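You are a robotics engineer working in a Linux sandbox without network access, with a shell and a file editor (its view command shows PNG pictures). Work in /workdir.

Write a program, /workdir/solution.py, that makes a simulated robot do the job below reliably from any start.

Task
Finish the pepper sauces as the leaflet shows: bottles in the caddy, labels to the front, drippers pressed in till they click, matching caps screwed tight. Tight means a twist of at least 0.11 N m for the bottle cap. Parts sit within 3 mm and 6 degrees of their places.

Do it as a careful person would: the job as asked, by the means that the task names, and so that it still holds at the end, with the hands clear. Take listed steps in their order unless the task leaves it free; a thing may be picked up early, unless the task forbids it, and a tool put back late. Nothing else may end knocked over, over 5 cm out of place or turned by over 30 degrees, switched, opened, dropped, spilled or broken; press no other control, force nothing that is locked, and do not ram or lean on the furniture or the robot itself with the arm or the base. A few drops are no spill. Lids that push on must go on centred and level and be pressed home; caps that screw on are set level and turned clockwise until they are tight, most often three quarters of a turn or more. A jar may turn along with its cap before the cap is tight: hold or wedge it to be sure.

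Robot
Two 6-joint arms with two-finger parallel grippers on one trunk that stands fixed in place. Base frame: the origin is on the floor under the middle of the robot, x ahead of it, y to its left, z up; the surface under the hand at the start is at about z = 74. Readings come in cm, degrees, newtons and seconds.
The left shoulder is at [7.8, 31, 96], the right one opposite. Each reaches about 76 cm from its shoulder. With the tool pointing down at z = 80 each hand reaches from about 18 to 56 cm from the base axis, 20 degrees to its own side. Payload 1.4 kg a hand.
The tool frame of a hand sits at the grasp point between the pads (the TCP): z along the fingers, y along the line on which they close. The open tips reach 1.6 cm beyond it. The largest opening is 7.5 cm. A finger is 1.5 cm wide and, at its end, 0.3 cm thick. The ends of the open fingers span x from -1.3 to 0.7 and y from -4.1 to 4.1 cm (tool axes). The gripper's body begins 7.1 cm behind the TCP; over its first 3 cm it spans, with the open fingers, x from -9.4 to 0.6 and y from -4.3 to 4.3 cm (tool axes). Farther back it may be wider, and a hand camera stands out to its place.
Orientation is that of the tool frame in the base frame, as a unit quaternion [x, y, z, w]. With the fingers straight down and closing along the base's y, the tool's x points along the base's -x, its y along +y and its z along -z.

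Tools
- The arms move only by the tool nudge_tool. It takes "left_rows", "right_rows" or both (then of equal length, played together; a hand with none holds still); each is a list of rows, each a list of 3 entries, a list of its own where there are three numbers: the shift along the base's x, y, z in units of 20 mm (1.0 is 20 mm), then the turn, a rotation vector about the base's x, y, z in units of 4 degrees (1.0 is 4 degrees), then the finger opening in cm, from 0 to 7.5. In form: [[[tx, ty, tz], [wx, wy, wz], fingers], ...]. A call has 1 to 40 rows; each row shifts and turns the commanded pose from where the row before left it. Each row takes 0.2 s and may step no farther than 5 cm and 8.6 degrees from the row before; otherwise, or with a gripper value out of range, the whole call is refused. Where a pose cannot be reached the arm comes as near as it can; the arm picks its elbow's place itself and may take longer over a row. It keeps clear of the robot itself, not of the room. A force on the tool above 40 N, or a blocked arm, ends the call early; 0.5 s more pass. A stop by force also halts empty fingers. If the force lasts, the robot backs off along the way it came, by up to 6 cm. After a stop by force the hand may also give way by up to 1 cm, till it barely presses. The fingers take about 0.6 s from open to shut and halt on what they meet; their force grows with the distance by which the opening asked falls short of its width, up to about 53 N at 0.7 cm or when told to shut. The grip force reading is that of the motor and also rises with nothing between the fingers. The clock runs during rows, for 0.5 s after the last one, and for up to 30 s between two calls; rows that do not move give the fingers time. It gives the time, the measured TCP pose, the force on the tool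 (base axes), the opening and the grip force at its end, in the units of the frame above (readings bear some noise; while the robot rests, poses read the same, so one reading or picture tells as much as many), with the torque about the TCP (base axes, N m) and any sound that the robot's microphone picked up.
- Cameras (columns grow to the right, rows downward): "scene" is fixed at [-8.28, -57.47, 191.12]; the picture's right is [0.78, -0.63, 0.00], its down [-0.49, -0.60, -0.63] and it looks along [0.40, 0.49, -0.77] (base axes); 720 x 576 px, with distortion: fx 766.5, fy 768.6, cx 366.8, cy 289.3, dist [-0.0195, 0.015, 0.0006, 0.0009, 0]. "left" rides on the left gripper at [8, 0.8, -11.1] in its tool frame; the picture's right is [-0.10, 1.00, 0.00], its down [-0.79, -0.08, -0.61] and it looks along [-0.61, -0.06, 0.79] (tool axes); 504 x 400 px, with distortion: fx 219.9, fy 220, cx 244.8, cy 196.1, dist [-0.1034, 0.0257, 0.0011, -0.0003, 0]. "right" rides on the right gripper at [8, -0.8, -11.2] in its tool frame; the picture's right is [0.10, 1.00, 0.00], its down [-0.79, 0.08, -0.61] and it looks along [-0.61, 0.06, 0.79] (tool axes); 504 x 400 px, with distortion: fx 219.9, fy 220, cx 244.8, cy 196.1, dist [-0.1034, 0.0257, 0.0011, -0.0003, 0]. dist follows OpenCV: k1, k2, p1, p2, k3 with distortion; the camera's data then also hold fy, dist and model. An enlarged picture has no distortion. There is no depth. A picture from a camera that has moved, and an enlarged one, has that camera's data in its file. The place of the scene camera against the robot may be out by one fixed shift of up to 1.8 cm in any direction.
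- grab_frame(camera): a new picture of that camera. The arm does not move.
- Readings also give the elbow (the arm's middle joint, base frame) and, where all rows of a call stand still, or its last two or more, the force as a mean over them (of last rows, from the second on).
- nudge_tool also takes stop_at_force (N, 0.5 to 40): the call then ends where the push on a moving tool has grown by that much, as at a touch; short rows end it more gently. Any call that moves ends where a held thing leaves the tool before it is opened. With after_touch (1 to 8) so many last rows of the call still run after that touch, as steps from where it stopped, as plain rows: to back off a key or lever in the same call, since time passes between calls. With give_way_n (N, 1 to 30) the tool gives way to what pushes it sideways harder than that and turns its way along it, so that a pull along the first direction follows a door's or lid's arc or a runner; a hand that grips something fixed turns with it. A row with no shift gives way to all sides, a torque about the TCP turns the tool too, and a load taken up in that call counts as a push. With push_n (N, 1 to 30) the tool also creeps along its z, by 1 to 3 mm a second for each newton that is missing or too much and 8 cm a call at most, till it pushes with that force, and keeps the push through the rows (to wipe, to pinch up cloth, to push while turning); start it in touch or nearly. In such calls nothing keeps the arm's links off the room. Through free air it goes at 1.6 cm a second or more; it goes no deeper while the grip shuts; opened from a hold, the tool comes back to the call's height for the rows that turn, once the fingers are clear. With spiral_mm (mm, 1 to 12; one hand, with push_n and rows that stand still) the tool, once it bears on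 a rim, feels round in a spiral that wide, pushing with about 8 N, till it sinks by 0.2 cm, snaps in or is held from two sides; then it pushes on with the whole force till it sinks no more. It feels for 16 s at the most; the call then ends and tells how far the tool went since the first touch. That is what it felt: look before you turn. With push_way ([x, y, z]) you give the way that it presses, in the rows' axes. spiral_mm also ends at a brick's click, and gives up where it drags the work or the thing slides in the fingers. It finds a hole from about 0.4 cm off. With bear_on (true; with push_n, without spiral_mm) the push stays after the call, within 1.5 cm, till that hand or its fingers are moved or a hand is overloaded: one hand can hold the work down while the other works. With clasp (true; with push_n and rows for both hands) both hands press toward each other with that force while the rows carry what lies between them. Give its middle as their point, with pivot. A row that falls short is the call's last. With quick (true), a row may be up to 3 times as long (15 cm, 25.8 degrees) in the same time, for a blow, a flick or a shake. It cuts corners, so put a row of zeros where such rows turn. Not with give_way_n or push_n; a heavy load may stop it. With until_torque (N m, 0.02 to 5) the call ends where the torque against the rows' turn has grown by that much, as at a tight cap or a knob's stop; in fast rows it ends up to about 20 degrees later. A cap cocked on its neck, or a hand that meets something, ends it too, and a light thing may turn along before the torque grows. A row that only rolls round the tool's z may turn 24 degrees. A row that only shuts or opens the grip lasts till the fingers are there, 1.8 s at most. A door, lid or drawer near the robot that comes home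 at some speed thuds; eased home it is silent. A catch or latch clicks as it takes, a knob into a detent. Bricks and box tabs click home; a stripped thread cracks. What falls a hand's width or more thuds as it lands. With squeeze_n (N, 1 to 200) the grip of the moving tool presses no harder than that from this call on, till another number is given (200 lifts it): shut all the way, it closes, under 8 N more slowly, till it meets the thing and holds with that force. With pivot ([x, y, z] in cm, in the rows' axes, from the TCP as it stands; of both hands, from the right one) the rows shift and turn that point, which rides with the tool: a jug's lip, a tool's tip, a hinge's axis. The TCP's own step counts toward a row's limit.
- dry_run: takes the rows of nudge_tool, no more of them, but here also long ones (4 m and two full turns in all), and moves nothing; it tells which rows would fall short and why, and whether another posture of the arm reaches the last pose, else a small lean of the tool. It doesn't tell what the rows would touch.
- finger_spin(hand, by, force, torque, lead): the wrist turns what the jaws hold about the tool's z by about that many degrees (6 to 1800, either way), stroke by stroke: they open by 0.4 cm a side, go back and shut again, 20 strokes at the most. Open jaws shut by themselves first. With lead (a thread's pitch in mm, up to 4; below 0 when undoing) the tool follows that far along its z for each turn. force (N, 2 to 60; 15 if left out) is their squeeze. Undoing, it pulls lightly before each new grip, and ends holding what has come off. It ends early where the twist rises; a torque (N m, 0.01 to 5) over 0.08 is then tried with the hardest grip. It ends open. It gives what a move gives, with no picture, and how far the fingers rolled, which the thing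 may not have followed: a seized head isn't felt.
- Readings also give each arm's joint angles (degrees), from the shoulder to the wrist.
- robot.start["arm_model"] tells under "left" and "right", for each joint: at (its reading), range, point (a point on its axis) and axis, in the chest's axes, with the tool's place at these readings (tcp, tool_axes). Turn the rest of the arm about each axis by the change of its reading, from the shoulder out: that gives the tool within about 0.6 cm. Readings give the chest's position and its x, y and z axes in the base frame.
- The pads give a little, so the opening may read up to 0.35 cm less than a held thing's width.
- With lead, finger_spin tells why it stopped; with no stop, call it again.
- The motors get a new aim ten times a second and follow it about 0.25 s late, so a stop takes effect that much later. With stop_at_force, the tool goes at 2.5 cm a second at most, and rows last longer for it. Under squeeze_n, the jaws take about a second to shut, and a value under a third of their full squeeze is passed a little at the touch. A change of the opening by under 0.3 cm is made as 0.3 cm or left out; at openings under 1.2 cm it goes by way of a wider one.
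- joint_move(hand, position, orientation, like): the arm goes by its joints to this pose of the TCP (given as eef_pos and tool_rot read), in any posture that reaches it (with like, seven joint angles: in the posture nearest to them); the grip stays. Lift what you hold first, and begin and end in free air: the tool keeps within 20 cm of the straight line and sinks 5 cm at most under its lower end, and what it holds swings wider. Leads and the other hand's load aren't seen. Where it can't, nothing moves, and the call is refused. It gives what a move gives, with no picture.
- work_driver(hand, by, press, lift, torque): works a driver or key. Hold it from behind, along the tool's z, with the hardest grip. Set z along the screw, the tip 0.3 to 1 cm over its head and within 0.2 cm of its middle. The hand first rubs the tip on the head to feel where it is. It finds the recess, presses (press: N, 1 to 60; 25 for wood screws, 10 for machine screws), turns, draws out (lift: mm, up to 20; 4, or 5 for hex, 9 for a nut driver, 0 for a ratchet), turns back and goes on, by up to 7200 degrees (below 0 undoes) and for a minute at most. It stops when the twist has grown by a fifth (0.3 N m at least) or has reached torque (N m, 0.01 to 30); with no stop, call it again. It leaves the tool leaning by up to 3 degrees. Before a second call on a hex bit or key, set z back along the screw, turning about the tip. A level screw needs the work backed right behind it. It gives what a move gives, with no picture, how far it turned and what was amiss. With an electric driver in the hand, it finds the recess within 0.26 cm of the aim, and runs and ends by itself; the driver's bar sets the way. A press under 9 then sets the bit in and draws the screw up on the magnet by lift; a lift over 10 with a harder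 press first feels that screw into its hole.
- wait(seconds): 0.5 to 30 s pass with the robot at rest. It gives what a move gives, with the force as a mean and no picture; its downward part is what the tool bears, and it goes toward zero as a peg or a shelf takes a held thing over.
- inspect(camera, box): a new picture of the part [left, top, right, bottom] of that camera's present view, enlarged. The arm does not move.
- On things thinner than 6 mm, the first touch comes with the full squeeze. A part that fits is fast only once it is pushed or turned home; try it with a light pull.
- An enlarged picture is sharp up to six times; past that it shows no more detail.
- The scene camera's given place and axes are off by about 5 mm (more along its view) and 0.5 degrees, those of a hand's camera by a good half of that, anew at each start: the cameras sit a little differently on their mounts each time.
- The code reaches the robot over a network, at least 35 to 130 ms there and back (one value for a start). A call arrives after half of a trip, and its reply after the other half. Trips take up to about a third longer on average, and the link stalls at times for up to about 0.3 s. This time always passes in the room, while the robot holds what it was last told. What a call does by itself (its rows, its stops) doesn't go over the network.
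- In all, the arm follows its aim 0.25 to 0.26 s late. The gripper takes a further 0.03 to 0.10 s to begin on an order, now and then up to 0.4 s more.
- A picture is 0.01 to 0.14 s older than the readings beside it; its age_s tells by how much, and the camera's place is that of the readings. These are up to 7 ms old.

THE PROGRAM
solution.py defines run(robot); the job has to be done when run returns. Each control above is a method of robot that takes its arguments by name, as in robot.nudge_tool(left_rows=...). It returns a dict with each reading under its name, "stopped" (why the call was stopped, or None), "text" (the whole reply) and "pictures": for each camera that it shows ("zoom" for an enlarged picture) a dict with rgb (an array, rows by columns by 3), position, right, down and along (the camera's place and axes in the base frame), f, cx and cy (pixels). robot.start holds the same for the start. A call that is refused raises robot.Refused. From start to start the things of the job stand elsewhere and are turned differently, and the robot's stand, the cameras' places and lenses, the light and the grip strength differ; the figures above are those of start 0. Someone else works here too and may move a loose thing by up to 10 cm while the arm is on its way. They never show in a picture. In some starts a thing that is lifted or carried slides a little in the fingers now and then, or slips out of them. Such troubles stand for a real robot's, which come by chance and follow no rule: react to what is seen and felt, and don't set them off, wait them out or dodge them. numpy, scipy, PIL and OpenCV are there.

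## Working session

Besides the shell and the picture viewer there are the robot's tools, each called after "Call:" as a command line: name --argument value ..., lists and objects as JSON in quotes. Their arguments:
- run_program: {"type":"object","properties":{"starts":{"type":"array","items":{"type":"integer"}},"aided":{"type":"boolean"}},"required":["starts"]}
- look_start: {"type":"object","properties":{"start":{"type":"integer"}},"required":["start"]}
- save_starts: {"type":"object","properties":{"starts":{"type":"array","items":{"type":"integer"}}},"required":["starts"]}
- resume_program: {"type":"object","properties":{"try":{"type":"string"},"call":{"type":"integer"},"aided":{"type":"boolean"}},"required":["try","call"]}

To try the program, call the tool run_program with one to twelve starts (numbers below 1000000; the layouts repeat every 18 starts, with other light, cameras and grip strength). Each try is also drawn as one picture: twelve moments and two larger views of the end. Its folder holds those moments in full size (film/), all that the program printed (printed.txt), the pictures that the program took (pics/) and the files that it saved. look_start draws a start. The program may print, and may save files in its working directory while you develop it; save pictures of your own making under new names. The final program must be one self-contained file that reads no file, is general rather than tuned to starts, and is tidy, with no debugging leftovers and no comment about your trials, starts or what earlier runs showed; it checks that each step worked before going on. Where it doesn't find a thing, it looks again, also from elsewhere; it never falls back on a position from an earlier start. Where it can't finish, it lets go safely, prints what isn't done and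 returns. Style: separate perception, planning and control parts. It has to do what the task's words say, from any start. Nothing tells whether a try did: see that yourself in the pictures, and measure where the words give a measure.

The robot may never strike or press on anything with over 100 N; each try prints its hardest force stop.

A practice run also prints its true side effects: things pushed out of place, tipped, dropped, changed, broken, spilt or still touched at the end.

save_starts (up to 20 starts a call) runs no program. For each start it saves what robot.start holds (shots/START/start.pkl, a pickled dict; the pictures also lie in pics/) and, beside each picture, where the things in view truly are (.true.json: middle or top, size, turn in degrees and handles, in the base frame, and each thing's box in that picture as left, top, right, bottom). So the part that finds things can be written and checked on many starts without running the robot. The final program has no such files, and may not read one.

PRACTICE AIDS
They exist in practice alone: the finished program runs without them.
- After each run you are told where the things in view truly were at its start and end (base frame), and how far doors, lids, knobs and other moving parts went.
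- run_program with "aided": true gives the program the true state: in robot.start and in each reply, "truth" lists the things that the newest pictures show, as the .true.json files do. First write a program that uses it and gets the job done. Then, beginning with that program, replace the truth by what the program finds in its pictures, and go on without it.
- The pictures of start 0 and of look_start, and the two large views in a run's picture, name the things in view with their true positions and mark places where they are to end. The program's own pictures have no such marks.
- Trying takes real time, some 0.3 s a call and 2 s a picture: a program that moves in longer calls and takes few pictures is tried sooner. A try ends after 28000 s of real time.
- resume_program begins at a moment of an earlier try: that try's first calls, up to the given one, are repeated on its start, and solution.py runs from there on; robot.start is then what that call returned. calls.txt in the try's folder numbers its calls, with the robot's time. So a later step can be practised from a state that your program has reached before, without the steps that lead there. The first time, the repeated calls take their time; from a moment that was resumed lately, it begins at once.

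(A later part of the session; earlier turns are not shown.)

```bash
cd /workdir/dev; sed -n 20,62p src/b_perception.py; cat src/b_scene.py
```

```text
class View:
    """A picture without distortion and the pose of its camera. Colours count from the table's wood."""

    def __init__(self, picture, frame, wood=USUAL_WOOD):
        self.rgb, self.frame = np.ascontiguousarray(picture["rgb"]), frame
        self.f, self.centre = float(picture["f"]), np.array([picture["cx"], picture["cy"]], float)
        self.size = np.array(self.rgb.shape[1::-1])
        self.blind = np.zeros(self.rgb.shape[:2], np.uint8)
        if "dist" in picture:
            lens = np.array([[self.f, 0, self.centre[0]], [0, self.f, self.centre[1]], [0, 0, 1]])
            raw = lens.copy()
            raw[1, 1] = picture.get("fy", self.f)
            self.rgb = cv2.undistort(self.rgb, raw, np.asarray(picture["dist"], float), None, lens)
        self.log = np.log(self.rgb.astype(np.float32) + 20)
        self.tint = chroma(self.rgb) - np.asarray(wood, np.float32)

    @property
    def eye(self):
        return self.frame[:3, 3]

    def project(self, points):
        local = (np.asarray(points) - self.eye) @ self.frame[:3, :3]
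        return self.f * local[..., :2] / np.maximum(local[..., 2:], 0.5) + self.centre

    def ray(self, pixels):
        flat = (np.asarray(pixels, float) - self.centre) / self.f
        return np.concatenate([flat, np.ones(flat.shape[:-1] + (1,))], -1) @ self.frame[:3, :3].T

    def on_level(self, pixels, z):
        ray = self.ray(pixels)
        return self.eye + ray * (z - self.eye[2]) / np.minimum(ray[..., 2:], -1e-3)

    def lookup(self, image, points):
        """The image's values at points in space, and which of the points are in open view."""
        pixels = np.rint(self.project(points)).astype(int)
        inside = ((pixels >= 3) & (pixels < self.size - 3)).all(-1)
        x, y = np.moveaxis(np.clip(pixels, 0, self.size - 1), -1, 0)
        return image[y, x], inside & (self.blind[y, x] == 0)

    def silhouette(self, shape, frame, glass=1):
        image = np.zeros(self.blind.shape, np.uint8)
        for loft in shape.solids:


def seeds(view, thing, known):
    """Places at which the picture shows a large enough patch of the thing's colour with table round it,
    and none of the known things."""
    mask, wood = np.uint8(view.mask(thing.colour) & (view.blind == 0)), view.mask("wood")
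    for other in known:
        if other.colour == thing.colour:
            mask[cv2.dilate(view.silhouette(other.shape, other.pose), np.ones((5, 5))) > 0] = 0
    mask = cv2.morphologyEx(cv2.morphologyEx(mask, cv2.MORPH_OPEN, np.ones((2, 2))), cv2.MORPH_CLOSE, np.ones((5, 5)))
    count, labels, stats, middles = cv2.connectedComponentsWithStats(mask)
    found = []
    for label in range(1, count):
        frame = thing.shape.resting(view.on_level(middles[label], TABLE + (thing.shape.middle - thing.shape.bottom)[2]))
        area = stats[label, cv2.CC_STAT_AREA]
        if area > 15 and 15 < frame[0, 3] < 80 and abs(frame[1, 3]) < 65:
            share = area / max(view.silhouette(thing.shape, frame, glass=0).sum(), 1)
            near, far = (cv2.dilate(np.uint8(labels == label), np.ones((size, size))) for size in (5, 13))
            if 0.2 < share < 3 and wood[far > near].mean() > 0.25:
                found.append((abs(np.log(share / 0.8)), frame))
    return [frame for _, frame in sorted(found, key=lambda seed: seed[0])[:3]]


def share_of(view, mask, points, others=()):
    """The share of the points that lie on the mask, of those in plain sight, and the share in plain sight."""
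    values, seen = view.lookup(mask, points)[0], view.in_sight(points, others)
    return values[seen].sum() / max(seen.sum(), 1), seen.mean()


def coverage(view, thing, frame, others):
    """How well a thing's colour fills its outline, but for labels and the like, and keeps within it; at most 1.
    A thing that is mostly hidden gets the benefit of the doubt where it is known to be."""
    inside, mask = view.silhouette(thing.shape, frame, glass=0), view.mask(thing.colour)
    distance = norm(apply(frame, thing.shape.middle) - view.eye)
    band = np.ones((2 * int(0.8 * view.f / max(distance, 8)) + 1,) * 2)
    around = (cv2.dilate(inside, band) > inside) & (view.blind == 0)
    for other in others:
        around &= view.silhouette(*other) == 0
    shown = (inside > 0) & ~view.hidden(thing.shape, frame, others)
    if shown.sum() < 0.2 * inside.sum() + 20:
        return 0.5 if thing.known and apart(frame, thing.pose) < 1.5 else 0.0
    return min(mask[shown].mean() / (0.9 if thing.shape.kind is CAP else 0.7), 1) - mask[around].sum() / (around.sum() + 1)


def hollow_score(view, shape, frame):
    """How well the end of a cap that faces the camera agrees with its pose: the open end is dark within its rim."""
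    own = frame @ shape.tipping
    eye, circle_points = apply(inv(own), view.eye), about_z(np.arange(0, 360, 15))[..., 0]
    is_open, end = eye[2] < CAP.middle[2], (eye[2] > CAP.middle[2]) * CAP_TOP * UP
    if shape.kind is not CAP or abs(eye[2] - end[2]) < 0.15 * norm(eye):
        return 0.0
    rim, inside = (view.lookup(view.tint[..., 2], apply(own, end + radius * circle_points))[0] for radius in (1.29, 1.0))
    return np.clip(np.median(rim - inside) - 0.2, -0.15, 0.15) * (1 if is_open else -1)


class Scene:
    """Where the parts are, as last seen."""

    def __init__(self):
        self.caddy, self.rest = Thing("caddy", CADDY, "brown"), Thing("dripper rest", REST, "brown")
        self.bottles = {colour: Thing(colour + " bottle", BOTTLE, colour) for colour in COLOURS}
        self.caps = {colour: Thing(colour + " cap", CAP, colour) for colour in COLOURS}
        self.drippers = [Thing("dripper", DRIPPER, "white") for _ in COLOURS]
        self.things = [self.caddy, *self.bottles.values(), self.rest, *self.drippers, *self.caps.values()]
        for slot, dripper in enumerate(self.drippers, -1):
            dripper.sit(self.rest, pose([slot * REST_PITCH, 0, REST_TOP]))
        self.near_edge = 60.0

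    def loose(self):
        return [thing for thing in self.things if thing.known and thing.carrier is None]

    def missing(self):
        return [thing for thing in self.things if thing.local is None and thing.sought < 2]

    def riders(self, carrier):
        return [thing for thing in self.things if thing.carrier is carrier]

    def pocket(self, colour):
        """Where a bottle belongs in the caddy's frame, with its label toward the caddy's strip; None till the label is found."""
        place, front = pose([(COLOURS.index(colour) - 1) * POCKET_PITCH, 0, POCKET_FLOOR]), self.bottles[colour].front
        return None if front is None else self.caddy.front @ place @ inv(front)

    def around(self, thing, frame):
        """The shapes and poses of what may hide a thing that stands at `frame`."""
        nearby = [(other.shape, other.pose) for other in self.things
                  if other is not thing and other.known and not other.rides_on(thing)]
        riding = [(rider.shape, frame @ rider.local) for rider in self.riders(thing)]
        riding += [(top.shape, frame @ rider.local @ top.local) for rider in self.riders(thing) for top in self.riders(rider)]
        return riding + [(shape, at) for shape, at in nearby if apart(at, frame) < shape.radius + thing.shape.radius + 14]

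    def gap(self, shape, frame, ignore=()):
        """How far a shape at each of some upright poses stays from the loose things."""
        points = np.vstack([apply(other.pose, other.shape.cloud) for other in self.loose() if other not in ignore])
        out = np.abs(apply(inv(frame), points)[..., :2]) - shape.foot[:, :2].max(0)
        return norm(np.maximum(out, 0), axis=-1).min(-1)

    def examine(self, view, thing, guess, radius, yaws, lean):
        """The best fit of an upright thing near a guess, for a camera whose lean is in doubt by `lean`.
        Its `score` tells how well its colour fills its outline. The caddy is fitted together with the bottles in it."""
        shape, mask = thing.shape, view.mask(thing.colour)
        bottles = self.riders(thing) if shape is CADDY else []
        whole = laden_caddy(tuple(round(bottle.seat[0, 3], 1) for bottle in bottles)) if bottles else shape
        shift = max(1.0, np.radians(lean) * norm(place_of(guess) - view.eye))
        slack = np.array([shift, shift, shift, lean + 1.5, lean + 1.5, 6 if shape.period else 0.1])

        def others(frame):
            return self.around(thing, frame)[len(bottles):]

        def fitted(frame, outline=None):
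            if outline is not None:
                fit = fit_edges(view, shape, frame, slack, self.around(thing, frame), outline)
                frame = fit.frame
            if outline is None or bottles:
                fit = fit_edges(view, whole, frame, slack, others(frame))
            fit.score = coverage(view, thing, fit.frame, self.around(thing, fit.frame))
            return fit

        def matched(frame, across, depth):
            return fitted(match_edges(view, whole, frame, across, depth, others(frame)))

        def merit(fit):
            return fit.merit() - 0.03 * (radius < 2) * apart(fit.frame, guess)

        trials = [match_mask(view, shape, guess @ spun(yaw), mask, radius, self.around(thing, guess)) for yaw in yaws]
        fits = [fitted(frame, mask) for frame, score in sorted(trials, key=lambda trial: -trial[1])[:3] if score > 0.1]
        best = max(fits, key=merit, default=Fit(guess))
        if thing.known and radius < 5 and not best.sure:
            best = max(best, matched(guess, 1.5, 1.0), key=merit)
        start = levelled(best.frame if radius > 2 else guess, shape.middle)
        for yaw in (0, -10, 10, -20, 20)[:5 if shape is BOTTLE else 1]:
            if best.score > 0.4 and (best.share < 0.86 or yaw == 0):
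                best = max(best, matched(start @ spun(yaw), 1.0, 1.0), key=merit)
        if shape is CADDY and best.score > 0.4:
            best = max(best, fitted(match_pockets(view, best.frame, self.around(thing, best.frame))), key=merit)
            start = best.frame
            for lengthwise in (-1.2, 1.2, -2.4, 2.4, -3.6, 3.6)[:2 if radius < 2 else 6]:
                best = max(best, matched(start @ pose([lengthwise, 0, 0]), 0.7, 0.7), key=merit)
        return best

    def identify(self, view, thing, guess, radius, lean):
        """The best fit of a thing that may lie any way up. The thing takes on that lie."""
        pixel, found = view.project(apply(guess, thing.shape.middle)), []
        for shape in LIES[thing.shape.kind]:
            thing.shape, place = shape, view.on_level(pixel, TABLE + (shape.middle - shape.bottom)[2])
            fits = [self.examine(view, thing, shape.resting(place), radius, range(0, shape.period or 1, 15), lean)]
            if shape.period == 360:
                fits.append(self.examine(view, thing, fits[0].frame @ spun(180), 3, (0,), lean))
            found += [(fit.merit() + hollow_score(view, shape, fit.frame), shape, fit) for fit in fits]
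        _, thing.shape, fit = max(found, key=lambda one: one[0])
        return fit

    def track_held(self, view, thing, hand):
        """The best fit of a held thing, which may have slid between the pads and pivoted about them.
        While it is all but hidden, it is taken to lie as it did."""
        others = [other for other in self.around(thing, thing.pose) if other[0] is not REST]
        if len(visible_edges(view, thing.shape, thing.pose, others)[0]) < 50:
            return Fit(thing.pose, 0.5)
        slack = np.array([0.4, 0.12, 0.4, 1, 3, 1])
        best = fit_edges(view, thing.shape, thing.pose, slack, others, axes=hand)
        for radius, pivot in itertools.product((0.9, 2.5), (0, 4, -4, 9, -9, 15, -15, 23, -23, 32, -32)):
            start = hand @ pose(rotation=turn([0, pivot, 0])) @ thing.local
            fit = fit_edges(view, thing.shape, match_edges(view, thing.shape, start, radius, radius / 2, others), slack, others, axes=hand)
            if fit.share > best.share + 0.04 * bool(pivot) and fit.count > max(0.7 * best.count, 30):
                best = fit
            if best.share > (0.88 if radius < 1 and abs(pivot) < 20 else 0.7):
                break
        if thing.shape is not BOTTLE:
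            return best
        # A bottle's long edges look the same however far it has slid, so its colour has to tell.
        evidence = np.where(view.hidden(BOTTLE, best.frame, others), 0, 2.0 * view.mask(thing.colour) - 1)
        evidence /= view.silhouette(BOTTLE, best.frame, glass=0).sum() + 1
        starts = best.frame @ pose(-1.35 * UP), *(thing.pose @ pose(np.outer(np.arange(0, 2.8, 0.3), -UP)))
        fits = [best, *(fit_edges(view, BOTTLE, start, slack, others, axes=hand) for start in starts)]
        return max(fits, key=lambda fit: fit.share + (evidence * view.silhouette(BOTTLE, fit.frame, glass=0)).sum() + 0.03 * (fit is best))

    def track_standing(self, view, thing):
        """The best fit of a thing that stands close before the hand. Of a bottle with a dripper in it
        little shows but faint glass, so that is kept to the height that its pocket gives it."""
        others = [other for other in self.around(thing, thing.pose) if other[0] is not REST]
        if not any(rider.shape is DRIPPER for rider in self.riders(thing)):
            shape = DRIPPER_HEAD if thing.shape is DRIPPER else thing.shape
            fits = []
            for across, depth in ((0.9, 0.5), (1.6, 1.4)):
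                guess = match_edges(view, shape, thing.pose, across, depth, others)
                fits.append(fit_edges(view, shape, guess, np.array([0.3, 0.3, 0.3, 0.5, 0.5, 1]), others))
                if fits[0].share > 0.7:
                    break
            return fits[-1] if fits[-1].share > fits[0].share + 0.1 else fits[0]
        others = [other for other in others if other[0] is not DRIPPER or apart(other[1], thing.pose) > 2]
        guess = match_edges(view, PLUGGED, thing.pose, 0.9, 0.25, others)
        neck, level = (apply(frame, BOTTLE_TOP * UP) for frame in (guess, thing.carrier.pose @ thing.seat))
        guess = shifted(guess, view.on_level(view.project(neck), level[2]) - neck)
        return fit_edges(view, PLUGGED, guess, np.array([0.3, 0.3, 0.03, 0.5, 0.5, 1]), others)

    def stands_free(self, view, thing, frame):
        """Whether the table shows round the foot of a thing, as it does not round a drawing or a part of another."""
        ring = thing.shape.foot * (1 + 1.2 / np.abs(thing.shape.foot).max(0).clip(0.1))
        wood, seen = share_of(view, view.mask("wood"), apply(frame, ring), [(thing.shape, frame), *self.around(thing, frame)])
        middle = apply(frame, thing.shape.middle)
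        inside = [(np.abs(apply(inv(other.pose), middle)[:2]) < other.shape.foot[:, :2].max(0) + 0.5).all()
                  for other in self.loose() if other is not thing]
        return wood > 0.45 and seen > 0.1 and not any(inside)

    def bears_out(self, view, thing, fit, anew, doubt):
        """Whether a fit is that of a thing on the table, for a camera whose height is in doubt by so much.
        More is asked of a thing that is found anew."""
        leeway = (0.08 if fit.sure else 0.04) * norm(place_of(fit.frame) - view.eye) + 3 * doubt
        if tilt_of(fit.frame) > 12 or abs(apply(fit.frame, thing.shape.bottom)[2] - TABLE) > leeway:
            return False
        if anew and (fit.share < (0.78 if thing.astray and not thing.sought else 0.68) or not self.stands_free(view, thing, fit.frame)):
            return False
        return fit.sure or (fit.score > 0.55 and fit.share > 0.55 and fit.count > 30)

    def face_points(self, thing, side):
        """Where a bottle's label or the caddy's strip would be if this side were its front, and the way it faces."""
        patch = grid(np.linspace(-10, 10, 30), [-4], [1.8, 2.5, 3.2]) if thing is self.caddy else grid(
            np.linspace(-1.1, 1.1, 7), [-2], np.linspace(4.3, 7.2, 9))
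        frame = thing.pose @ spun(side * thing.shape.period)
        return apply(frame, patch), -frame[:3, 1]

    def read_faces(self, view, thing):
        """Add what a picture shows of a bottle's label or of the caddy's strip."""
        others = self.around(thing, thing.pose)
        for side in range(len(thing.faces)):
            points, normal = self.face_points(thing, side)
            toward = view.eye - points.mean(0)
            if normal @ toward > 0.2 * norm(toward):
                paper, seen = share_of(view, view.mask("paper"), points, others)
                plain = share_of(view, view.mask(thing.colour), points, others)[0]
                thing.faces[side] += (seen > 0.4) * seen * (int(paper > 0.4) - int(paper < 0.15 and plain > 0.4))
```

```bash
cd /workdir/dev; cat src/c_planning.py
```

```text
# ======================================================================================
# Planning: what the arms can reach, and ways that keep clear of things
# ======================================================================================

JOINTS = [0, 1, 3, 4, 5, 6]     # the arm model lists a seventh joint, which is fixed
SHOULDER, ELBOW = 1, 2
SPILL = 30.0                    # how far an open bottle may lean


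class Kinematics:
    """One arm's joints, built from the robot's own model."""

    def __init__(self, model, chest):
        self.rest = np.array(model["at"])[JOINTS]
        self.low, self.high = np.array(model["range"], float)[JOINTS].T
        self.low[ELBOW] += 10
        self.points = apply(chest, np.array(model["point"])[JOINTS])
        axes = np.array(model["axis"])[JOINTS] @ chest[:3, :3].T
        self.axes = axes / norm(axes, axis=1, keepdims=True)
        self.tool = chest @ pose(model["tcp"], Rotation.from_matrix(np.array(model["tool_axes"]).T).as_matrix())
        self.shoulder = self.points[0]

    def forward(self, joints):
        """The tool's pose, its shift and turn per degree of each joint, and the joints' places."""
        spins = turn(self.axes * (joints - self.rest)[..., None])
        links = pose(self.points - (spins @ self.points[..., None])[..., 0], spins)
        for k in range(1, 6):
            links[..., k, :, :] = links[..., k - 1, :, :] @ links[..., k, :, :]
        axes, points = ((links[..., :3, :3] @ own[..., None])[..., 0] for own in (self.axes, self.points))
        points, tool = points + place_of(links), links[..., -1, :, :] @ self.tool
        shifts = np.radians(np.cross(axes, place_of(tool)[..., None, :] - points))
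        return tool, np.concatenate([shifts, axes], -1).swapaxes(-1, -2), points

    def radial(self, point):
        return bearing(point - self.shoulder)

    def distance(self, point):
        return norm((point - self.shoulder)[..., :2], axis=-1)

    def twist(self, tool):
        """The hand's heading, counted from the way out from the shoulder."""
        return wrap(heading_of(tool) - self.radial(place_of(tool)))

    def inverse(self, target, joints=None, slack=0.002):
        """Joints for poses. They are not numbers where a pose is missed by more than `slack` cm, or ten times as many degrees."""
        if joints is None:
            joints = np.tile(self.rest, (*target.shape[:-2], 1))
            joints[..., 0] += self.axes[0, 2] * (self.radial(place_of(target)) - self.radial(place_of(self.tool)))
            joints[..., 5] += self.axes[5, 2] * (self.twist(target) - self.twist(self.tool))
        scale = np.array([1, 1, 1, 0.1, 0.1, 0.1])
        for _ in range(20):
            tool, jacobian, _ = self.forward(joints)
            error = scale * np.concatenate([place_of(target - tool), turn_of(target @ inv(tool))], -1)
            miss = norm(error, axis=-1, keepdims=True)
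            if miss.max() < 0.002:
                break
            back = jacobian.swapaxes(-1, -2) * scale
            pull = (back @ error[..., None])[..., 0]
            back = back * np.where(pull > 0, joints < self.high, joints > self.low)[..., None]
            step = np.linalg.solve(back @ back.swapaxes(-1, -2) + 2e-5 * np.eye(6), back @ error[..., None])[..., 0]
            joints = np.clip(joints + step * 25 / np.maximum(np.abs(step).max(-1, keepdims=True), 25), self.low, self.high)
        return np.where(miss < slack, joints, np.nan)

    def margin(self, joints):
        """Degrees left to the nearest joint limit, or to an elbow that is too straight for fine moves."""
        return np.nan_to_num(np.minimum(joints - self.low - 8 * np.eye(6)[ELBOW], self.high - joints).min(-1), nan=-90.0)

    def straight(self, start, target, step=2.5):
        """Poses along a straight way with gentle ends. The heading turns the way round that the wrist allows."""
        swing = self.twist(target) - self.twist(start) + wrap(self.radial(place_of(target)) - self.radial(place_of(start)))
        shift, lean = place_of(target - start), turn_of(about_z(-swing) @ target[:3, :3] @ start[:3, :3].T)
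        count = int(1.4 * max(norm(shift) / step, np.hypot(swing, norm(lean)) / 7.0)) + 1
        share = np.arange(1, count + 1) / count
        share -= 0.4 * np.sin(2 * np.pi * share) / (2 * np.pi)
        return pose(place_of(start) + np.outer(share, shift),
                    about_z(swing * share) @ turn(np.outer(share, lean)) @ start[:3, :3])


def box(low, high, frame=np.eye(4)):
    return inv(frame @ pose(np.add(low, high) / 2)), np.subtract(high, low) / 2


class Space:
    """The room that an arm has: between the parts, the robot, the parked other arm and the unsurveyed surroundings."""

    def __init__(self, scene, arms):
        self.scene, self.arms = scene, arms
        self.fixed = [box((-99, -47, 0), (15, 47, 85))]
        self.fixed += [box(arm.kinematics.shoulder + [-6, -6, -20], arm.kinematics.shoulder + [6, 6, 9]) for arm in arms]
        self.bounds, self.taken, self.leeway = [], np.zeros((0, 3)), 0.0

    def occupied(self):
        corners = apply(self.scene.caddy.pose, CADDY.foot) - [1.5, 0, 0]
        return np.vstack([corners, *(place_of(thing.pose) for thing in self.scene.loose())])

    def fence(self):
        """Keep the arms to the stretch of table that the parts take up, or did at first: beyond it stand the leaflets and other things."""
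        taken, self.bounds = np.vstack([self.taken, self.occupied()]), []
        for low, high, beside, gap, lean in ((0, 99, 2, 7.0, 20.0), (-99, 5, 4, 4.3, 8.0), (-99, 15, 12, 4.3, 8.0)):
            own = taken[(taken[:, 1] > low - beside) & (taken[:, 1] < high + beside)]
            foot = pose((own[:, 0].max(initial=40) + gap + self.leeway, 0, TABLE), turn([0, lean, 0]))
            self.bounds.append(box((0, low, 0), (40, high, 27), foot))
        self.bounds.append(box((15, max(taken[:, 1].max() + 14, 44), 0), (99, 199, 110)))
        self.bounds.append(box((15, -199, 0), (99, min(taken[:, 1].min() - 11, -39), 110)))

    def widen(self):
        """Venture a little farther out, where the fence leaves no way to do the job."""
        self.leeway = min(self.leeway + 1.0, 3.0)
        self.fence()

    def clearance(self, arm, joints, opening, load=None, ignore=()):
        """The least gap to anything, for each of some postures. The fingers may come close to the table."""
        boxes = self.fixed + self.bounds
        for thing in self.scene.things:
            if thing.known and thing not in ignore and thing.base is not load:
                boxes += [box(loft.rings.min((0, 1)), loft.rings.max((0, 1)), thing.pose @ thing.shape.tipping)
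                          for loft in thing.shape.solids]
        tools, balls = arm.balls(joints)
        cloud = apply(tools, hand_shape(round(opening, 1)).cloud)
        if load is not None:
            cloud = np.concatenate([cloud, apply(tools @ load.local, load.shape.cloud)], 1)
        gaps = np.minimum(cloud[..., 2].min(1) + 2, (balls[..., 2] - balls[..., 3]).min(1)) - TABLE
        if load is not None and load.shape is BOTTLE:
            gaps = np.minimum(gaps, SPILL - tilt_of(tools @ load.local))
        points = np.concatenate([balls[..., :3], cloud], 1).astype(np.float32)
        radii = np.r_[balls[0, :, 3], np.zeros(cloud.shape[1])]
        for frame, half in boxes:
            out = np.abs(apply(frame, points)) - half
            gaps = np.minimum(gaps, (norm(np.maximum(out, 0), axis=-1) + np.minimum(out.max(-1), 0) - radii).min(1))
        other = self.arms[arm is self.arms[0]]
        theirs = other.balls(other.solve(other.parking))[1]
        between = norm(balls[:, :, None, :3] - theirs[:, :3], axis=-1) - balls[:, :, None, 3] - theirs[:, 3]
        return np.minimum(gaps, between.min((1, 2)) - 2)

    def cost(self, arm, tools, opening, load=None, ignore=()):
        """How awkward each of some hand poses is; infinite where it is out of reach or blocked."""
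        flat = tools.reshape(-1, 4, 4)
        joints, cost = arm.solve(flat), np.full(len(flat), np.inf)
        margin = arm.kinematics.margin(joints)
        good = margin > 2
        if good.any():
            gaps = self.clearance(arm, joints[good], opening, load, ignore)
            cramped = np.maximum(2.0 - gaps, 0) ** 2 + 4 * np.maximum(1 - margin[good] / 15, 0) ** 2
            cost[good] = np.where(gaps > 0.25, cramped, np.inf)
        return cost.reshape(tools.shape[:-2])

    @staticmethod
    def detours(kinematics, start, target):
        """Poses along ways from one pose to another: straight, then going up and in toward the shoulder more and more."""
        ends = np.array([start, target])
        reach = kinematics.distance(place_of(ends))[:, None]
        yield kinematics.straight(start, target)
        for rise, pull in sorted(grid([0, 4, 8, 12, 17], [0, 4, 9, 15]).tolist(), key=sum):
            inward = (kinematics.shoulder - place_of(ends)) * [1, 1, 0] / reach * np.clip(reach - 30, 0, pull)
            stops = start, *shifted(ends, inward + np.outer(ends[:, 2, 3].max() + rise - ends[:, 2, 3], UP)), target
            yield np.concatenate([kinematics.straight(a, b) for a, b in zip(stops, stops[1:])])

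    @staticmethod
    def escapes(kinematics, start, goal, gaps):
        """Ways by the joints alone that leave both ends farther and farther, each time to where there is most room."""
        steps = np.random.default_rng(0).normal(0, (4, 7, 9, 9, 6, 6), (120, 6))
        out, back = [start], [goal]
        for _ in range(5):
            for leg in (out, back):
                ways = np.linspace(leg[-1], np.clip(leg[-1] + steps, kinematics.low + 3, kinematics.high - 3), 5)[1:]
                room = gaps(ways.reshape(-1, 6)).reshape(4, -1)
                leg += list(ways[:, np.argmax(3 * np.minimum(room.min(0), 2) + np.minimum(room[-1], 10))])
            between = np.linspace(out[-1], back[-1], int(np.abs(out[-1] - back[-1]).max() / 3.5) + 2)
            yield np.vstack([out, between, back[::-1]])

    def way(self, arm, target):
        """Joints along a clear way to a pose; or None."""
        gaps = functools.partial(self.clearance, arm, opening=arm.width if arm.load else max(arm.width, arm.opening), load=arm.load)
        goal, best = arm.solve(target), (-np.inf, None)
        if np.isnan(goal).any():
            return None
        wanted = min(3.0, gaps(np.array([arm.joints, goal])).min() - 0.15)
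        enough = min(wanted - 0.5, 0.8)
        for paths, bar in ((map(arm.solve, self.detours(arm.kinematics, arm.pose, target)), wanted),
                           (self.escapes(arm.kinematics, arm.joints, goal, gaps), enough)):
            while best[0] < bar and (path := next(paths, None)) is not None:
                if not np.isnan(path).any():
                    best = max(best, (gaps(path).min(), path), key=lambda choice: choice[0])
        return best[1] if best[0] >= enough else None
```

```bash
cd /workdir/dev; cat src/c_tasks.py
```

```text
class Grip:
    """The ways to take a kind of thing: hand poses in its frame, by tilt and by heading.

    They bring the tool's point `pad` to the thing's `point`. `stops` are how far back along the
    fingers the hand halts to look on its way in. Shut on it, they are `width` apart, or up to `play` more.
    """

    def __init__(self, point, headings, tilts, ease, opening, squeeze, width, stops, pad=(0, 0, 0), rise=0.0, play=0.0):
        tilt, heading = np.meshgrid(np.array(tilts, float), np.array(headings, float), indexing="ij")
        place = np.multiply.outer(rise * np.sin(np.radians(tilt)), UP) + point
        self.poses = hand_pose(place, heading, tilt) @ pose(-np.array(pad, float))
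        self.point, self.awkward = np.array(point, float), ((tilt - ease[0]) / ease[1]) ** 2
        self.opening, self.squeeze, self.width, self.stops, self.play = opening, squeeze, width, stops, play

    def fits(self, width):
        return -0.4 < width - self.width < 0.4 + self.play


SQUARE, ROUND = range(0, 360, 90), range(0, 360, 15)
GRIPS = {
    BOTTLE: Grip((0, 0, 6.8), SQUARE, (7, 15, 25, 35, 45), (15, 18), 6.6, 30, 3.97, (9, 4.5, 1.5)),
    CAP: Grip((0, 0, 2.3), ROUND, (0, 10, 20, 30, 40), (5, 22), 5.2, 25, 2.87, (7, 3.5, 0)),
    DRIPPER: Grip((0, 0, 0.55), ROUND, (0, 6, 12, 18, 24, 30), (0, 12), 3.6, 30, 1.85, (6, 2.5, 0.6, 0), (0.05, 0, 1.2), 0.58),
}


def righting_grip(lie):
    """The ways to take a fallen part. The best lean the hand far over, so that it can swing the part up."""
    usual, headings, tilts = GRIPS[lie.kind], (0, 180) if lie.period else ROUND[::2], np.arange(-40, 46, 5)
    point, pad, wanted, ease = {BOTTLE: (usual.point, 0.5, 25, 10), CAP: (CAP.middle, 0.6, 40, 9),
                                DRIPPER: (FLANGE / 2 * UP, 1.2, min(lie.lean, 90) - 50, 5)}[lie.kind]
    grip = Grip(apply(lie.tipping, point), headings, tilts, (0, 45), usual.opening, usual.squeeze, usual.width, usual.stops, (0.05, 0, pad))
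    ready = np.outer(tilts, [-1, 1]) if lie.period else np.abs(tilts)[:, None]
    grip.awkward = grip.awkward + np.minimum(np.maximum(wanted - ready, 0) / ease, 3.5) ** 2
    return grip


def rough_grip(lie):
    """The ways to take a small fallen part from any side, just to get it out of an awkward place."""
    usual = GRIPS[lie.kind]
    grip = Grip(lie.bottom + 0.4 * UP, ROUND, range(-20, 46, 10), (10, 25), usual.opening + 0.6, 15, usual.width, usual.stops,
                (0.05, 0, FINGERTIP), play=1.5)
    grip.awkward = grip.awkward + 3 * np.sin(np.radians(2 * np.array(ROUND))) ** 2
    return grip


GRIPS.update({lie: righting_grip(lie) for lies in LIES.values() for lie in lies[1:]})
WALL_GRIPS = [Grip((side * POCKET_PITCH / 2, 0, 3.7), (90, 270), (10, 20, 28, 36), (20, 25), 5.5, 25, 3.36, (9, 5, 2.5), (-0.3, 0, 0))
              for side in (-1, 1)]

# How far above its seat a thing begins to go in, and how far above that it halts for a picture.
ENTRY = {BOTTLE: CADDY_TOP - POCKET_FLOOR, DRIPPER: PLUG, CAP: BOTTLE_TOP + FLANGE - CAP_LOOSE}
HOVERS = {BOTTLE: (2.3, 1.6, 1.0, 0.6), DRIPPER: (2.5, 1.8, 0.9, 0.45), CAP: (2.6, 1.9, 1.15, 0.5)}
SIGHTED = {BOTTLE: 27, DRIPPER: 15, CAP: 24}    # at a greater tilt of the hand, the camera judges the entry badly
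DETOUR = {BOTTLE: 7, DRIPPER: 11, CAP: 7}       # the cost of a stopover on the table, where a dripper stands none too firmly
RIGHTING = {BOTTLE: 12, DRIPPER: 12, CAP: 24}   # a part that is set down leaning by up to this much settles by itself
SIGHTS = np.array([(0, 0, 15), (0, 0, 24), (3, 12, 20), (3, -12, 20), (3, 20, 24), (3, -20, 24)], float)

# Two fingertips against a side of the caddy, too low to tip it, steer it along a gentle arc. A push is given
# by the way that the fingers face and the turn for each cm.
PUSHES = np.vstack([grid((90, 270), np.arange(-3.5, 3.6, 0.25)), grid((0, 180), [0])])
ARCS = np.stack([np.linalg.matrix_power(pose(about_z(PUSHES @ [1, 0.5])[..., 0], about_z(PUSHES[:, 1])), length)
                 for length in range(24)], 1)
STANDOFF = pose([-2, 0, -6])    # from where the fingers come in to push


def least(costs):
    """The index of the least of the costs, or None if they are all infinite."""
    return np.unravel_index(np.argmin(costs), costs.shape) if np.isfinite(costs).any() else None


def screened(point, eyes, others, margin):
    """For each of some places of a camera, how many of the other things come within a margin of its line to a point."""
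    lines = np.linspace(point, eyes, 30).reshape(30, -1, 3)
    return np.sum([(shape.depth(apply(inv(frame), lines)) > -margin).any(0) for shape, frame in others]
                  + [np.zeros(lines.shape[1])], 0).reshape(eyes.shape[:-1])


def landing(thing, lie, short):
    """The hand's pose in the frame of a lie into which it sets its load down, with its tilt `short` of what that takes."""
    own = thing.local @ thing.shape.tipping
    lean = np.degrees(np.arctan2(-own[0, 2], -own[2, 2]))
    side = min((1, -1), key=lambda side: abs(wrap(lean - side * lie.lean)))
    tilt = wrap(lean - side * lie.lean)
    hand = hand_pose(np.zeros(3), 0, tilt - np.clip(tilt, -short, short))
    level = apply(hand @ thing.local, thing.shape.corners)[:, 2].min() - lie.bottom[2]
    yaw = 90 - 90 * side if lie.lean else yaw_of(hand @ own)
    return inv(upright(apply(hand @ thing.local, thing.shape.middle), yaw, level)) @ hand


class Planner:
    """Chooses grasps, places and points of view."""

    def __init__(self, scene, space, arms):
        self.scene, self.space, self.arms = scene, space, arms
        self.failed = []        # grasps that did not come off

    def vantage(self, arm, thing, faces=False, tried=()):
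        """The cost and the hand pose of a good view of a thing, or of those of its faces that are still in doubt."""
        middle = apply(thing.pose, thing.shape.middle)
        twist, tilt, sight = grid(range(-120, 121, 30), (0, 15, 30, 45), range(len(SIGHTS))).T
        sights = SIGHTS[sight.astype(int)] * (1.2 if thing.shape.radius > 7 else 1)
        tools = hand_pose(middle, arm.kinematics.radial(middle) + twist, tilt) @ pose(-sights)
        eyes = place_of(tools @ arm.mount)
        cost = norm(sights, axis=1) / 10 + np.abs(twist) / 120 + np.abs(tilt - 15) / 30
        cost += 3 * screened(middle, eyes, [(TRUNK, pose()), *self.scene.around(thing, thing.pose)[len(self.scene.riders(thing)):]], 1.5)
        for eye in tried:
            cost += 4 * (norm(eyes - eye, axis=1) < 7)
        for side in np.flatnonzero(faces & (thing.faces > -0.5)):
            facing = (eyes - middle) @ self.scene.face_points(thing, side)[1] / norm(eyes - middle, axis=1)
            cost -= 6 * np.clip((facing - 0.2) / 0.15, 0, 1)
        cost += self.space.cost(arm, tools, OPEN, arm.load)
        cost += 5 * (tools[:, 2, 3] < TABLE + 14)
        return cost.min(), tools[cost.argmin()]

    def remoteness(self, thing):
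        return min(arm.kinematics.distance(place_of(thing.pose)) for arm in self.arms)

    def approach_cost(self, arm, thing, grip, tools):
        """What it costs to bring the open fingers in to each of some grasps."""
        stops = np.stack([tools @ pose([0, 0, -back]) for back in {0, *grip.stops}])
        costs = self.space.cost(arm, stops, grip.opening, ignore=(thing, thing.carrier))
        again = sum(4 * (apart(tools, tool) < 2) * (norm(turn_of(tools @ inv(tool)), axis=-1) < 20) for tool in self.failed)
        return costs.max(0) + costs.mean(0) + again

    def pick_cost(self, arm, thing, grip):
        tools = thing.pose @ grip.poses
        lifted = self.space.cost(arm, shifted(tools, 2 * UP), grip.opening, ignore=(thing, thing.carrier))
        return self.approach_cost(arm, thing, grip, tools) + lifted + grip.awkward

    def place_cost(self, arm, thing, tools, holder=None):
        height = ENTRY[thing.shape.kind] + HOVERS[thing.shape.kind][0] + 0.3
        stops = np.stack([tools, shifted(tools, height * UP), tools @ pose([0, 0, -3])])
        return self.space.cost(arm, stops, GRIPS[thing.shape].width + 1.4, ignore=(thing, holder)).sum(0)

    def seat_cost(self, arm, thing, holder, seat, hold):
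        """What it costs to set a thing in its seat with the hand at `hold` on it. The camera should look down on the seat,
        past its neighbours."""
        tools, entry = holder.pose @ seat @ hold, ENTRY[thing.shape.kind] * UP
        neighbours = [(other.shape, other.pose) for other in self.scene.riders(self.scene.caddy) if other is not holder]
        hidden = screened(place_of(holder.pose @ seat).reshape(-1, 3)[0] + entry, place_of(tools @ arm.mount) + entry, neighbours, 0.5)
        flat = np.maximum(tilt_of(tools) - SIGHTED[thing.shape.kind], 0) / 5
        return self.place_cost(arm, thing, tools, holder) + flat ** 2 + 4 * hidden

    def onward_cost(self, arm, thing, holder, seat):
        """For each grasp of the upright thing, what it costs to set it in its seat, if that is known."""
        if seat is None:
            return np.zeros((1, 1))
        cost = self.seat_cost(arm, thing, holder, seat, GRIPS[thing.shape.kind].poses)
        return cost if thing.shape.kind.period else cost.min(1, keepdims=True)

    def detour_cost(self, thing, holder, seat):
        """What it costs to get a thing to its seat by way of a stopover."""
        return DETOUR[thing.shape.kind] + min(self.onward_cost(arm, thing, holder, seat).min() for arm in self.arms)

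    def grasp(self, thing, holder, seat, patience=0):
        """The arm and the grasp that take a thing to its seat, or to a stopover if that is better by more than `patience`,
        with their cost."""
        grip, choices, seat = GRIPS[thing.shape], [], None if thing.shape.lean else seat
        detour = self.detour_cost(thing, holder, seat) + patience
        for arm in self.arms:
            cost = self.pick_cost(arm, thing, grip) + np.minimum(self.onward_cost(arm, thing, holder, seat), detour)
            if least(cost) is not None:
                choices.append((cost.min(), arm, grip.poses[least(cost)]))
        return min(choices, key=lambda choice: choice[0], default=None)

    def rescue(self, thing):
        """How to carry a fallen part that cannot be righted where it lies to open table: the arm, the grip, the grasp and
        the pose to leave it in; or None."""
        grip = rough_grip(thing.shape)
        costs = np.array([self.pick_cost(arm, thing, grip) for arm in self.arms])
        if least(costs) is None:
            return None
        arm, grasp = self.arms[least(costs)[0]], grip.poses[least(costs)[1:]]
        frames = thing.shape.resting(place_of(self.free_spots(arm, thing.shape, thing.pose, 14))[:, None], np.arange(0, 360, 20))
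        cost = self.place_cost(arm, thing, frames @ grasp) + self.sequel_cost(arm, thing, thing.shape, frames, None, None)
        return None if least(cost) is None else (arm, grip, grasp, frames[least(cost)])

    def seating(self, arm, holder, seat, patience):
        """The seat of a held thing, turned to suit the arm if the thing is round; None if a stopover would be better by
        more than `patience`."""
        thing = arm.load
        if seat is None or thing.shape.lean:
            return None
        seats = seat @ spun(np.array([0] if thing.shape.period else ROUND))
        cost = self.seat_cost(arm, thing, holder, seats, inv(thing.local))
        if not cost.min() < self.detour_cost(thing, holder, seat) + patience:
            return None
        return seats[np.argmin(cost + np.abs(arm.kinematics.twist(holder.pose @ seats @ inv(thing.local))) / 90)]

    def free_spots(self, arm, shape, near, count):
        """Poses on open table within the stretch that the parts take up, the nearest first."""
        low, high = self.space.taken.min(0), self.space.taken.max(0)
        spots = upright(grid(np.arange(self.scene.near_edge + 5, high[0], 3), np.arange(low[1], high[1], 3)))
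        reach = np.min([arm.kinematics.distance(place_of(spots)) for arm in self.arms], 0)
        awkward = apart(spots, near) / 10 + np.maximum(np.abs(reach - 34) - 6, 0) + 2 * np.maximum(7 - self.scene.gap(shape, spots), 0)
        awkward += np.maximum(arm.kinematics.distance(place_of(spots)) - 44, 0)
        return spots[np.argsort(awkward)[:count]]

    def stopover(self, arm, holder=None, seat=None):
        """How to set a held thing down, as nearly upright as the hand can turn it: so that it can be taken anew, or so that more
        of its sides show. Gives its lie, its pose, and how far the hand's tilt falls short."""
        thing, kind = arm.load, arm.load.shape.kind
        spots = self.free_spots(arm, thing.shape, thing.pose if seat is None else holder.pose @ seat, 14)
        for lie in LIES[kind]:
            frames = lie.resting(place_of(spots)[:, None], np.arange(0, 360, 20))
            shorts, costs = np.linspace(0, RIGHTING[kind], 5), []
            for share, short in enumerate(shorts):
                costs.append(self.place_cost(arm, thing, frames @ landing(thing, lie, short)) + share ** 2 / 2)
                if np.min(costs) < share + 1 and not thing.shape.lean:
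                    break
            cost = np.min(costs, 0) + np.arange(len(spots))[:, None] / 10
            if least(cost) is not None:
                cost += self.sequel_cost(arm, thing, lie, frames, holder, seat)
                return lie, frames[least(cost)], shorts[np.argmin(costs, 0)[least(cost)]]
        self.space.widen()
        raise Trouble(f"there is no place to set the {thing.name} down")

    def sequel_cost(self, arm, thing, lie, frames, holder, seat):
        """For each of some poses in which a thing may be set down, what it costs to go on from there."""
        grip, costs = GRIPS[lie], [np.full(frames.shape[:-2], 40.0)]
        if lie is BOTTLE and thing.front is None:
            away = [yaw_of(frames) + side * lie.period - 90 - arm.kinematics.radial(place_of(frames))
                    for side in np.flatnonzero(thing.faces > -0.5)]
            return 4 * np.clip(np.cos(np.radians(away)), -0.2, 0.4).sum(0)
        headings = slice(None if lie.period else 1)     # a round thing can be taken from any side, however it was set down
        for other in self.arms:
            ahead = (grip.awkward + self.onward_cost(other, thing, holder, None if lie.lean else seat))[:, headings].ravel()
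            for index in np.argsort(ahead)[:3]:
                tools = frames @ grip.poses[:, headings].reshape(-1, 4, 4)[index]
                costs.append(ahead[index] + self.approach_cost(other, thing, grip, tools))
        return np.min(costs, 0 if lie.period else (0, 2)).reshape(len(frames), -1)

    def strain(self, frames):
        """How far the pockets of a caddy at each of some poses lie beyond the easy reach of the arms:
        of the nearer one, of the one on the drippers' side, and of the other."""
        pockets = apply(frames, grid([-POCKET_PITCH, 0, POCKET_PITCH], [0], [0]))
        main, other = (arm.kinematics.distance(pockets)
                       for arm in sorted(self.arms, key=lambda arm: arm.kinematics.distance(place_of(self.scene.rest.pose))))
        beyond = np.stack([(np.minimum(main, other) - 42) / 4, (main - 45) / 4, (other - 52) / 6, (28 - main) / 3])
        return (np.maximum(beyond, 0) ** 2).sum(0).max(-1)

    def caddy_spots(self):
        """Poses to which the caddy can slide, to be worked on with ease, and from which it can be pushed back; the best first."""
        scene, caddy = self.scene, self.scene.caddy
        moves = grid(np.arange(-21, 7, 1.5), np.arange(-18, 19, 1.5), range(-70, 71, 10))
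        spots = shifted(caddy.pose @ spun(moves[:, 2]), moves * [1, 1, 0])
        astray = misfit(spots, caddy.pose) > 0.65
        cost = self.strain(spots) + np.abs(moves) @ [0.06, 0.06, 0.03] + 1.5 * moves.any(1) + 2 * astray
        cost += 0.5 * np.maximum(5 - scene.gap(CADDY, spots, [caddy]), 0)
        cost += 10 * moves.any(1) * np.maximum(scene.near_edge + 1.5 - apply(spots, CADDY.foot)[..., 0].min(1), 0)
        parts = [thing for thing in scene.things if thing is not scene.rest]
        for index in np.argsort(cost):
            if self.is_clear(glide(caddy.pose, spots[index], np.linspace(0, 1, 16)), [caddy]):
                nearby = shifted(spots[index], [[-1.5, 0, 0], [0, -1, 0], [0, 1, 0]])
                if not astray[index] or all(self.way_back(spot, caddy.pose, 0.45, parts) for spot in nearby):
                    yield spots[index]

    def is_clear(self, path, ignore):
        gaps = self.scene.gap(CADDY, path, ignore)
        return gaps.min() > min(2.0, gaps[0] - 0.3)

    def escort_cost(self, arm, tools, opening, path, ignore):
        """For each of some hand poses on the caddy, what it costs to come in to it, go along a path with the caddy and leave."""
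        along = path[np.linspace(0, len(path) - 1, 4).astype(int), None] @ tools.reshape(-1, 4, 4)
        stops = np.stack([*along, *(along[[0, -1]] @ STANDOFF)])
        return self.space.cost(arm, stops, opening, ignore=ignore).sum(0).reshape(tools.shape[:-2])

    def slide_grip(self, target):
        """The arm, the grip and the grasp with which to slide the empty caddy to a pose; or None."""
        caddy, choices = self.scene.caddy, []
        for arm, grip in itertools.product(self.arms, WALL_GRIPS):
            cost = grip.awkward + self.approach_cost(arm, caddy, grip, caddy.pose @ grip.poses)
            cost = cost + self.escort_cost(arm, grip.poses, grip.opening, glide(caddy.pose, target, np.linspace(0, 1, 4)), [caddy])
            if least(cost) is not None:
                choices.append((cost.min(), arm, grip, grip.poses[least(cost)]))
        return min(choices, key=lambda choice: choice[0])[1:] if choices else None

    def shove(self, start, goal, tolerance, ignore):
        """The push that takes the caddy from one pose to within a misfit of another: the arm, its opening,
        the hand's pose on the caddy, and the caddy's motion; or None."""
        left = misfit(start @ ARCS, goal)
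        cost = np.where(left < tolerance, left + apart(start @ ARCS, goal) / 10, np.inf)
        for way in np.argsort(cost.min(1))[:min(np.isfinite(cost).any(1).sum(), 12)]:
            side, motion = PUSHES[way, 0], ARCS[way, :max(cost[way].argmin(), 1) + 1]
            depth, opening = (CADDY.foot[:, 1].max(), 7.0) if side % 180 else (CADDY.foot[:, 0].max(), 5.0)
            feet = apply(start @ motion, CADDY.foot)[..., 0].min(1)
            if self.is_clear(start @ motion, ignore) and feet.min() > min(self.scene.near_edge + 1, feet[0] - 0.2):
                tools = spun(side) @ hand_pose([-depth, 0, 2.3], 0, np.array([41, 46, 51])) @ pose([0.35, 0, -FINGERTIP])
                costs = np.array([self.escort_cost(arm, tools, opening, start @ motion, ignore) for arm in self.arms])
                if least(costs) is not None:
                    return self.arms[least(costs)[0]], opening, tools[least(costs)[1]], motion
        return None

    def way_back(self, start, goal, tolerance, ignore):
        """Like `shove`, but if need be it gives a push along the caddy's length, after which a second one will do."""
        for along in (0, 3, -3, 6, -6, 9, -9):
            between = start @ pose([along, 0, 0])
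            choice = self.shove(between, goal, tolerance, ignore)
            choice = self.shove(start, between, 0.15, ignore) if choice and along else choice
            if choice:
                return choice
        return None

    def stroke(self, cap):
        """The arm, its tilt, and the headings along an easy clockwise stroke on a cap; or None."""
        point, choices = apply(cap.pose, GRIPS[CAP].point), []
        for arm, tilt in itertools.product(self.arms, (0, 10, 20, 30)):
            headings = arm.kinematics.radial(point) + np.arange(96, -97, -12)
            tools = hand_pose(point, headings, tilt)
            stops = np.stack([tools, shifted(tools, UP / 2), hand_pose(point, headings, tilt + 15) @ pose([0, 0, -6])])
            cost = self.space.cost(arm, stops, GRIPS[CAP].opening, ignore=(cap.carrier, *self.scene.riders(cap.carrier)))
            for first, last in itertools.combinations(range(len(headings)), 2):
                if 4 <= last - first <= 11:
                    effort = cost[:2, first:last + 1].max() + cost[2, (first + last) // 2] / 2 + 30 / (last - first) + tilt / 10
                    choices.append((effort + abs(first + last - 16) / 20 + arm.kinematics.distance(point) / 20,
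                                    arm, tilt, np.arange(headings[first], headings[last] - 1, -4)))
        best = min(choices, key=lambda choice: choice[0])
        return best[1:] if np.isfinite(best[0]) else None
```

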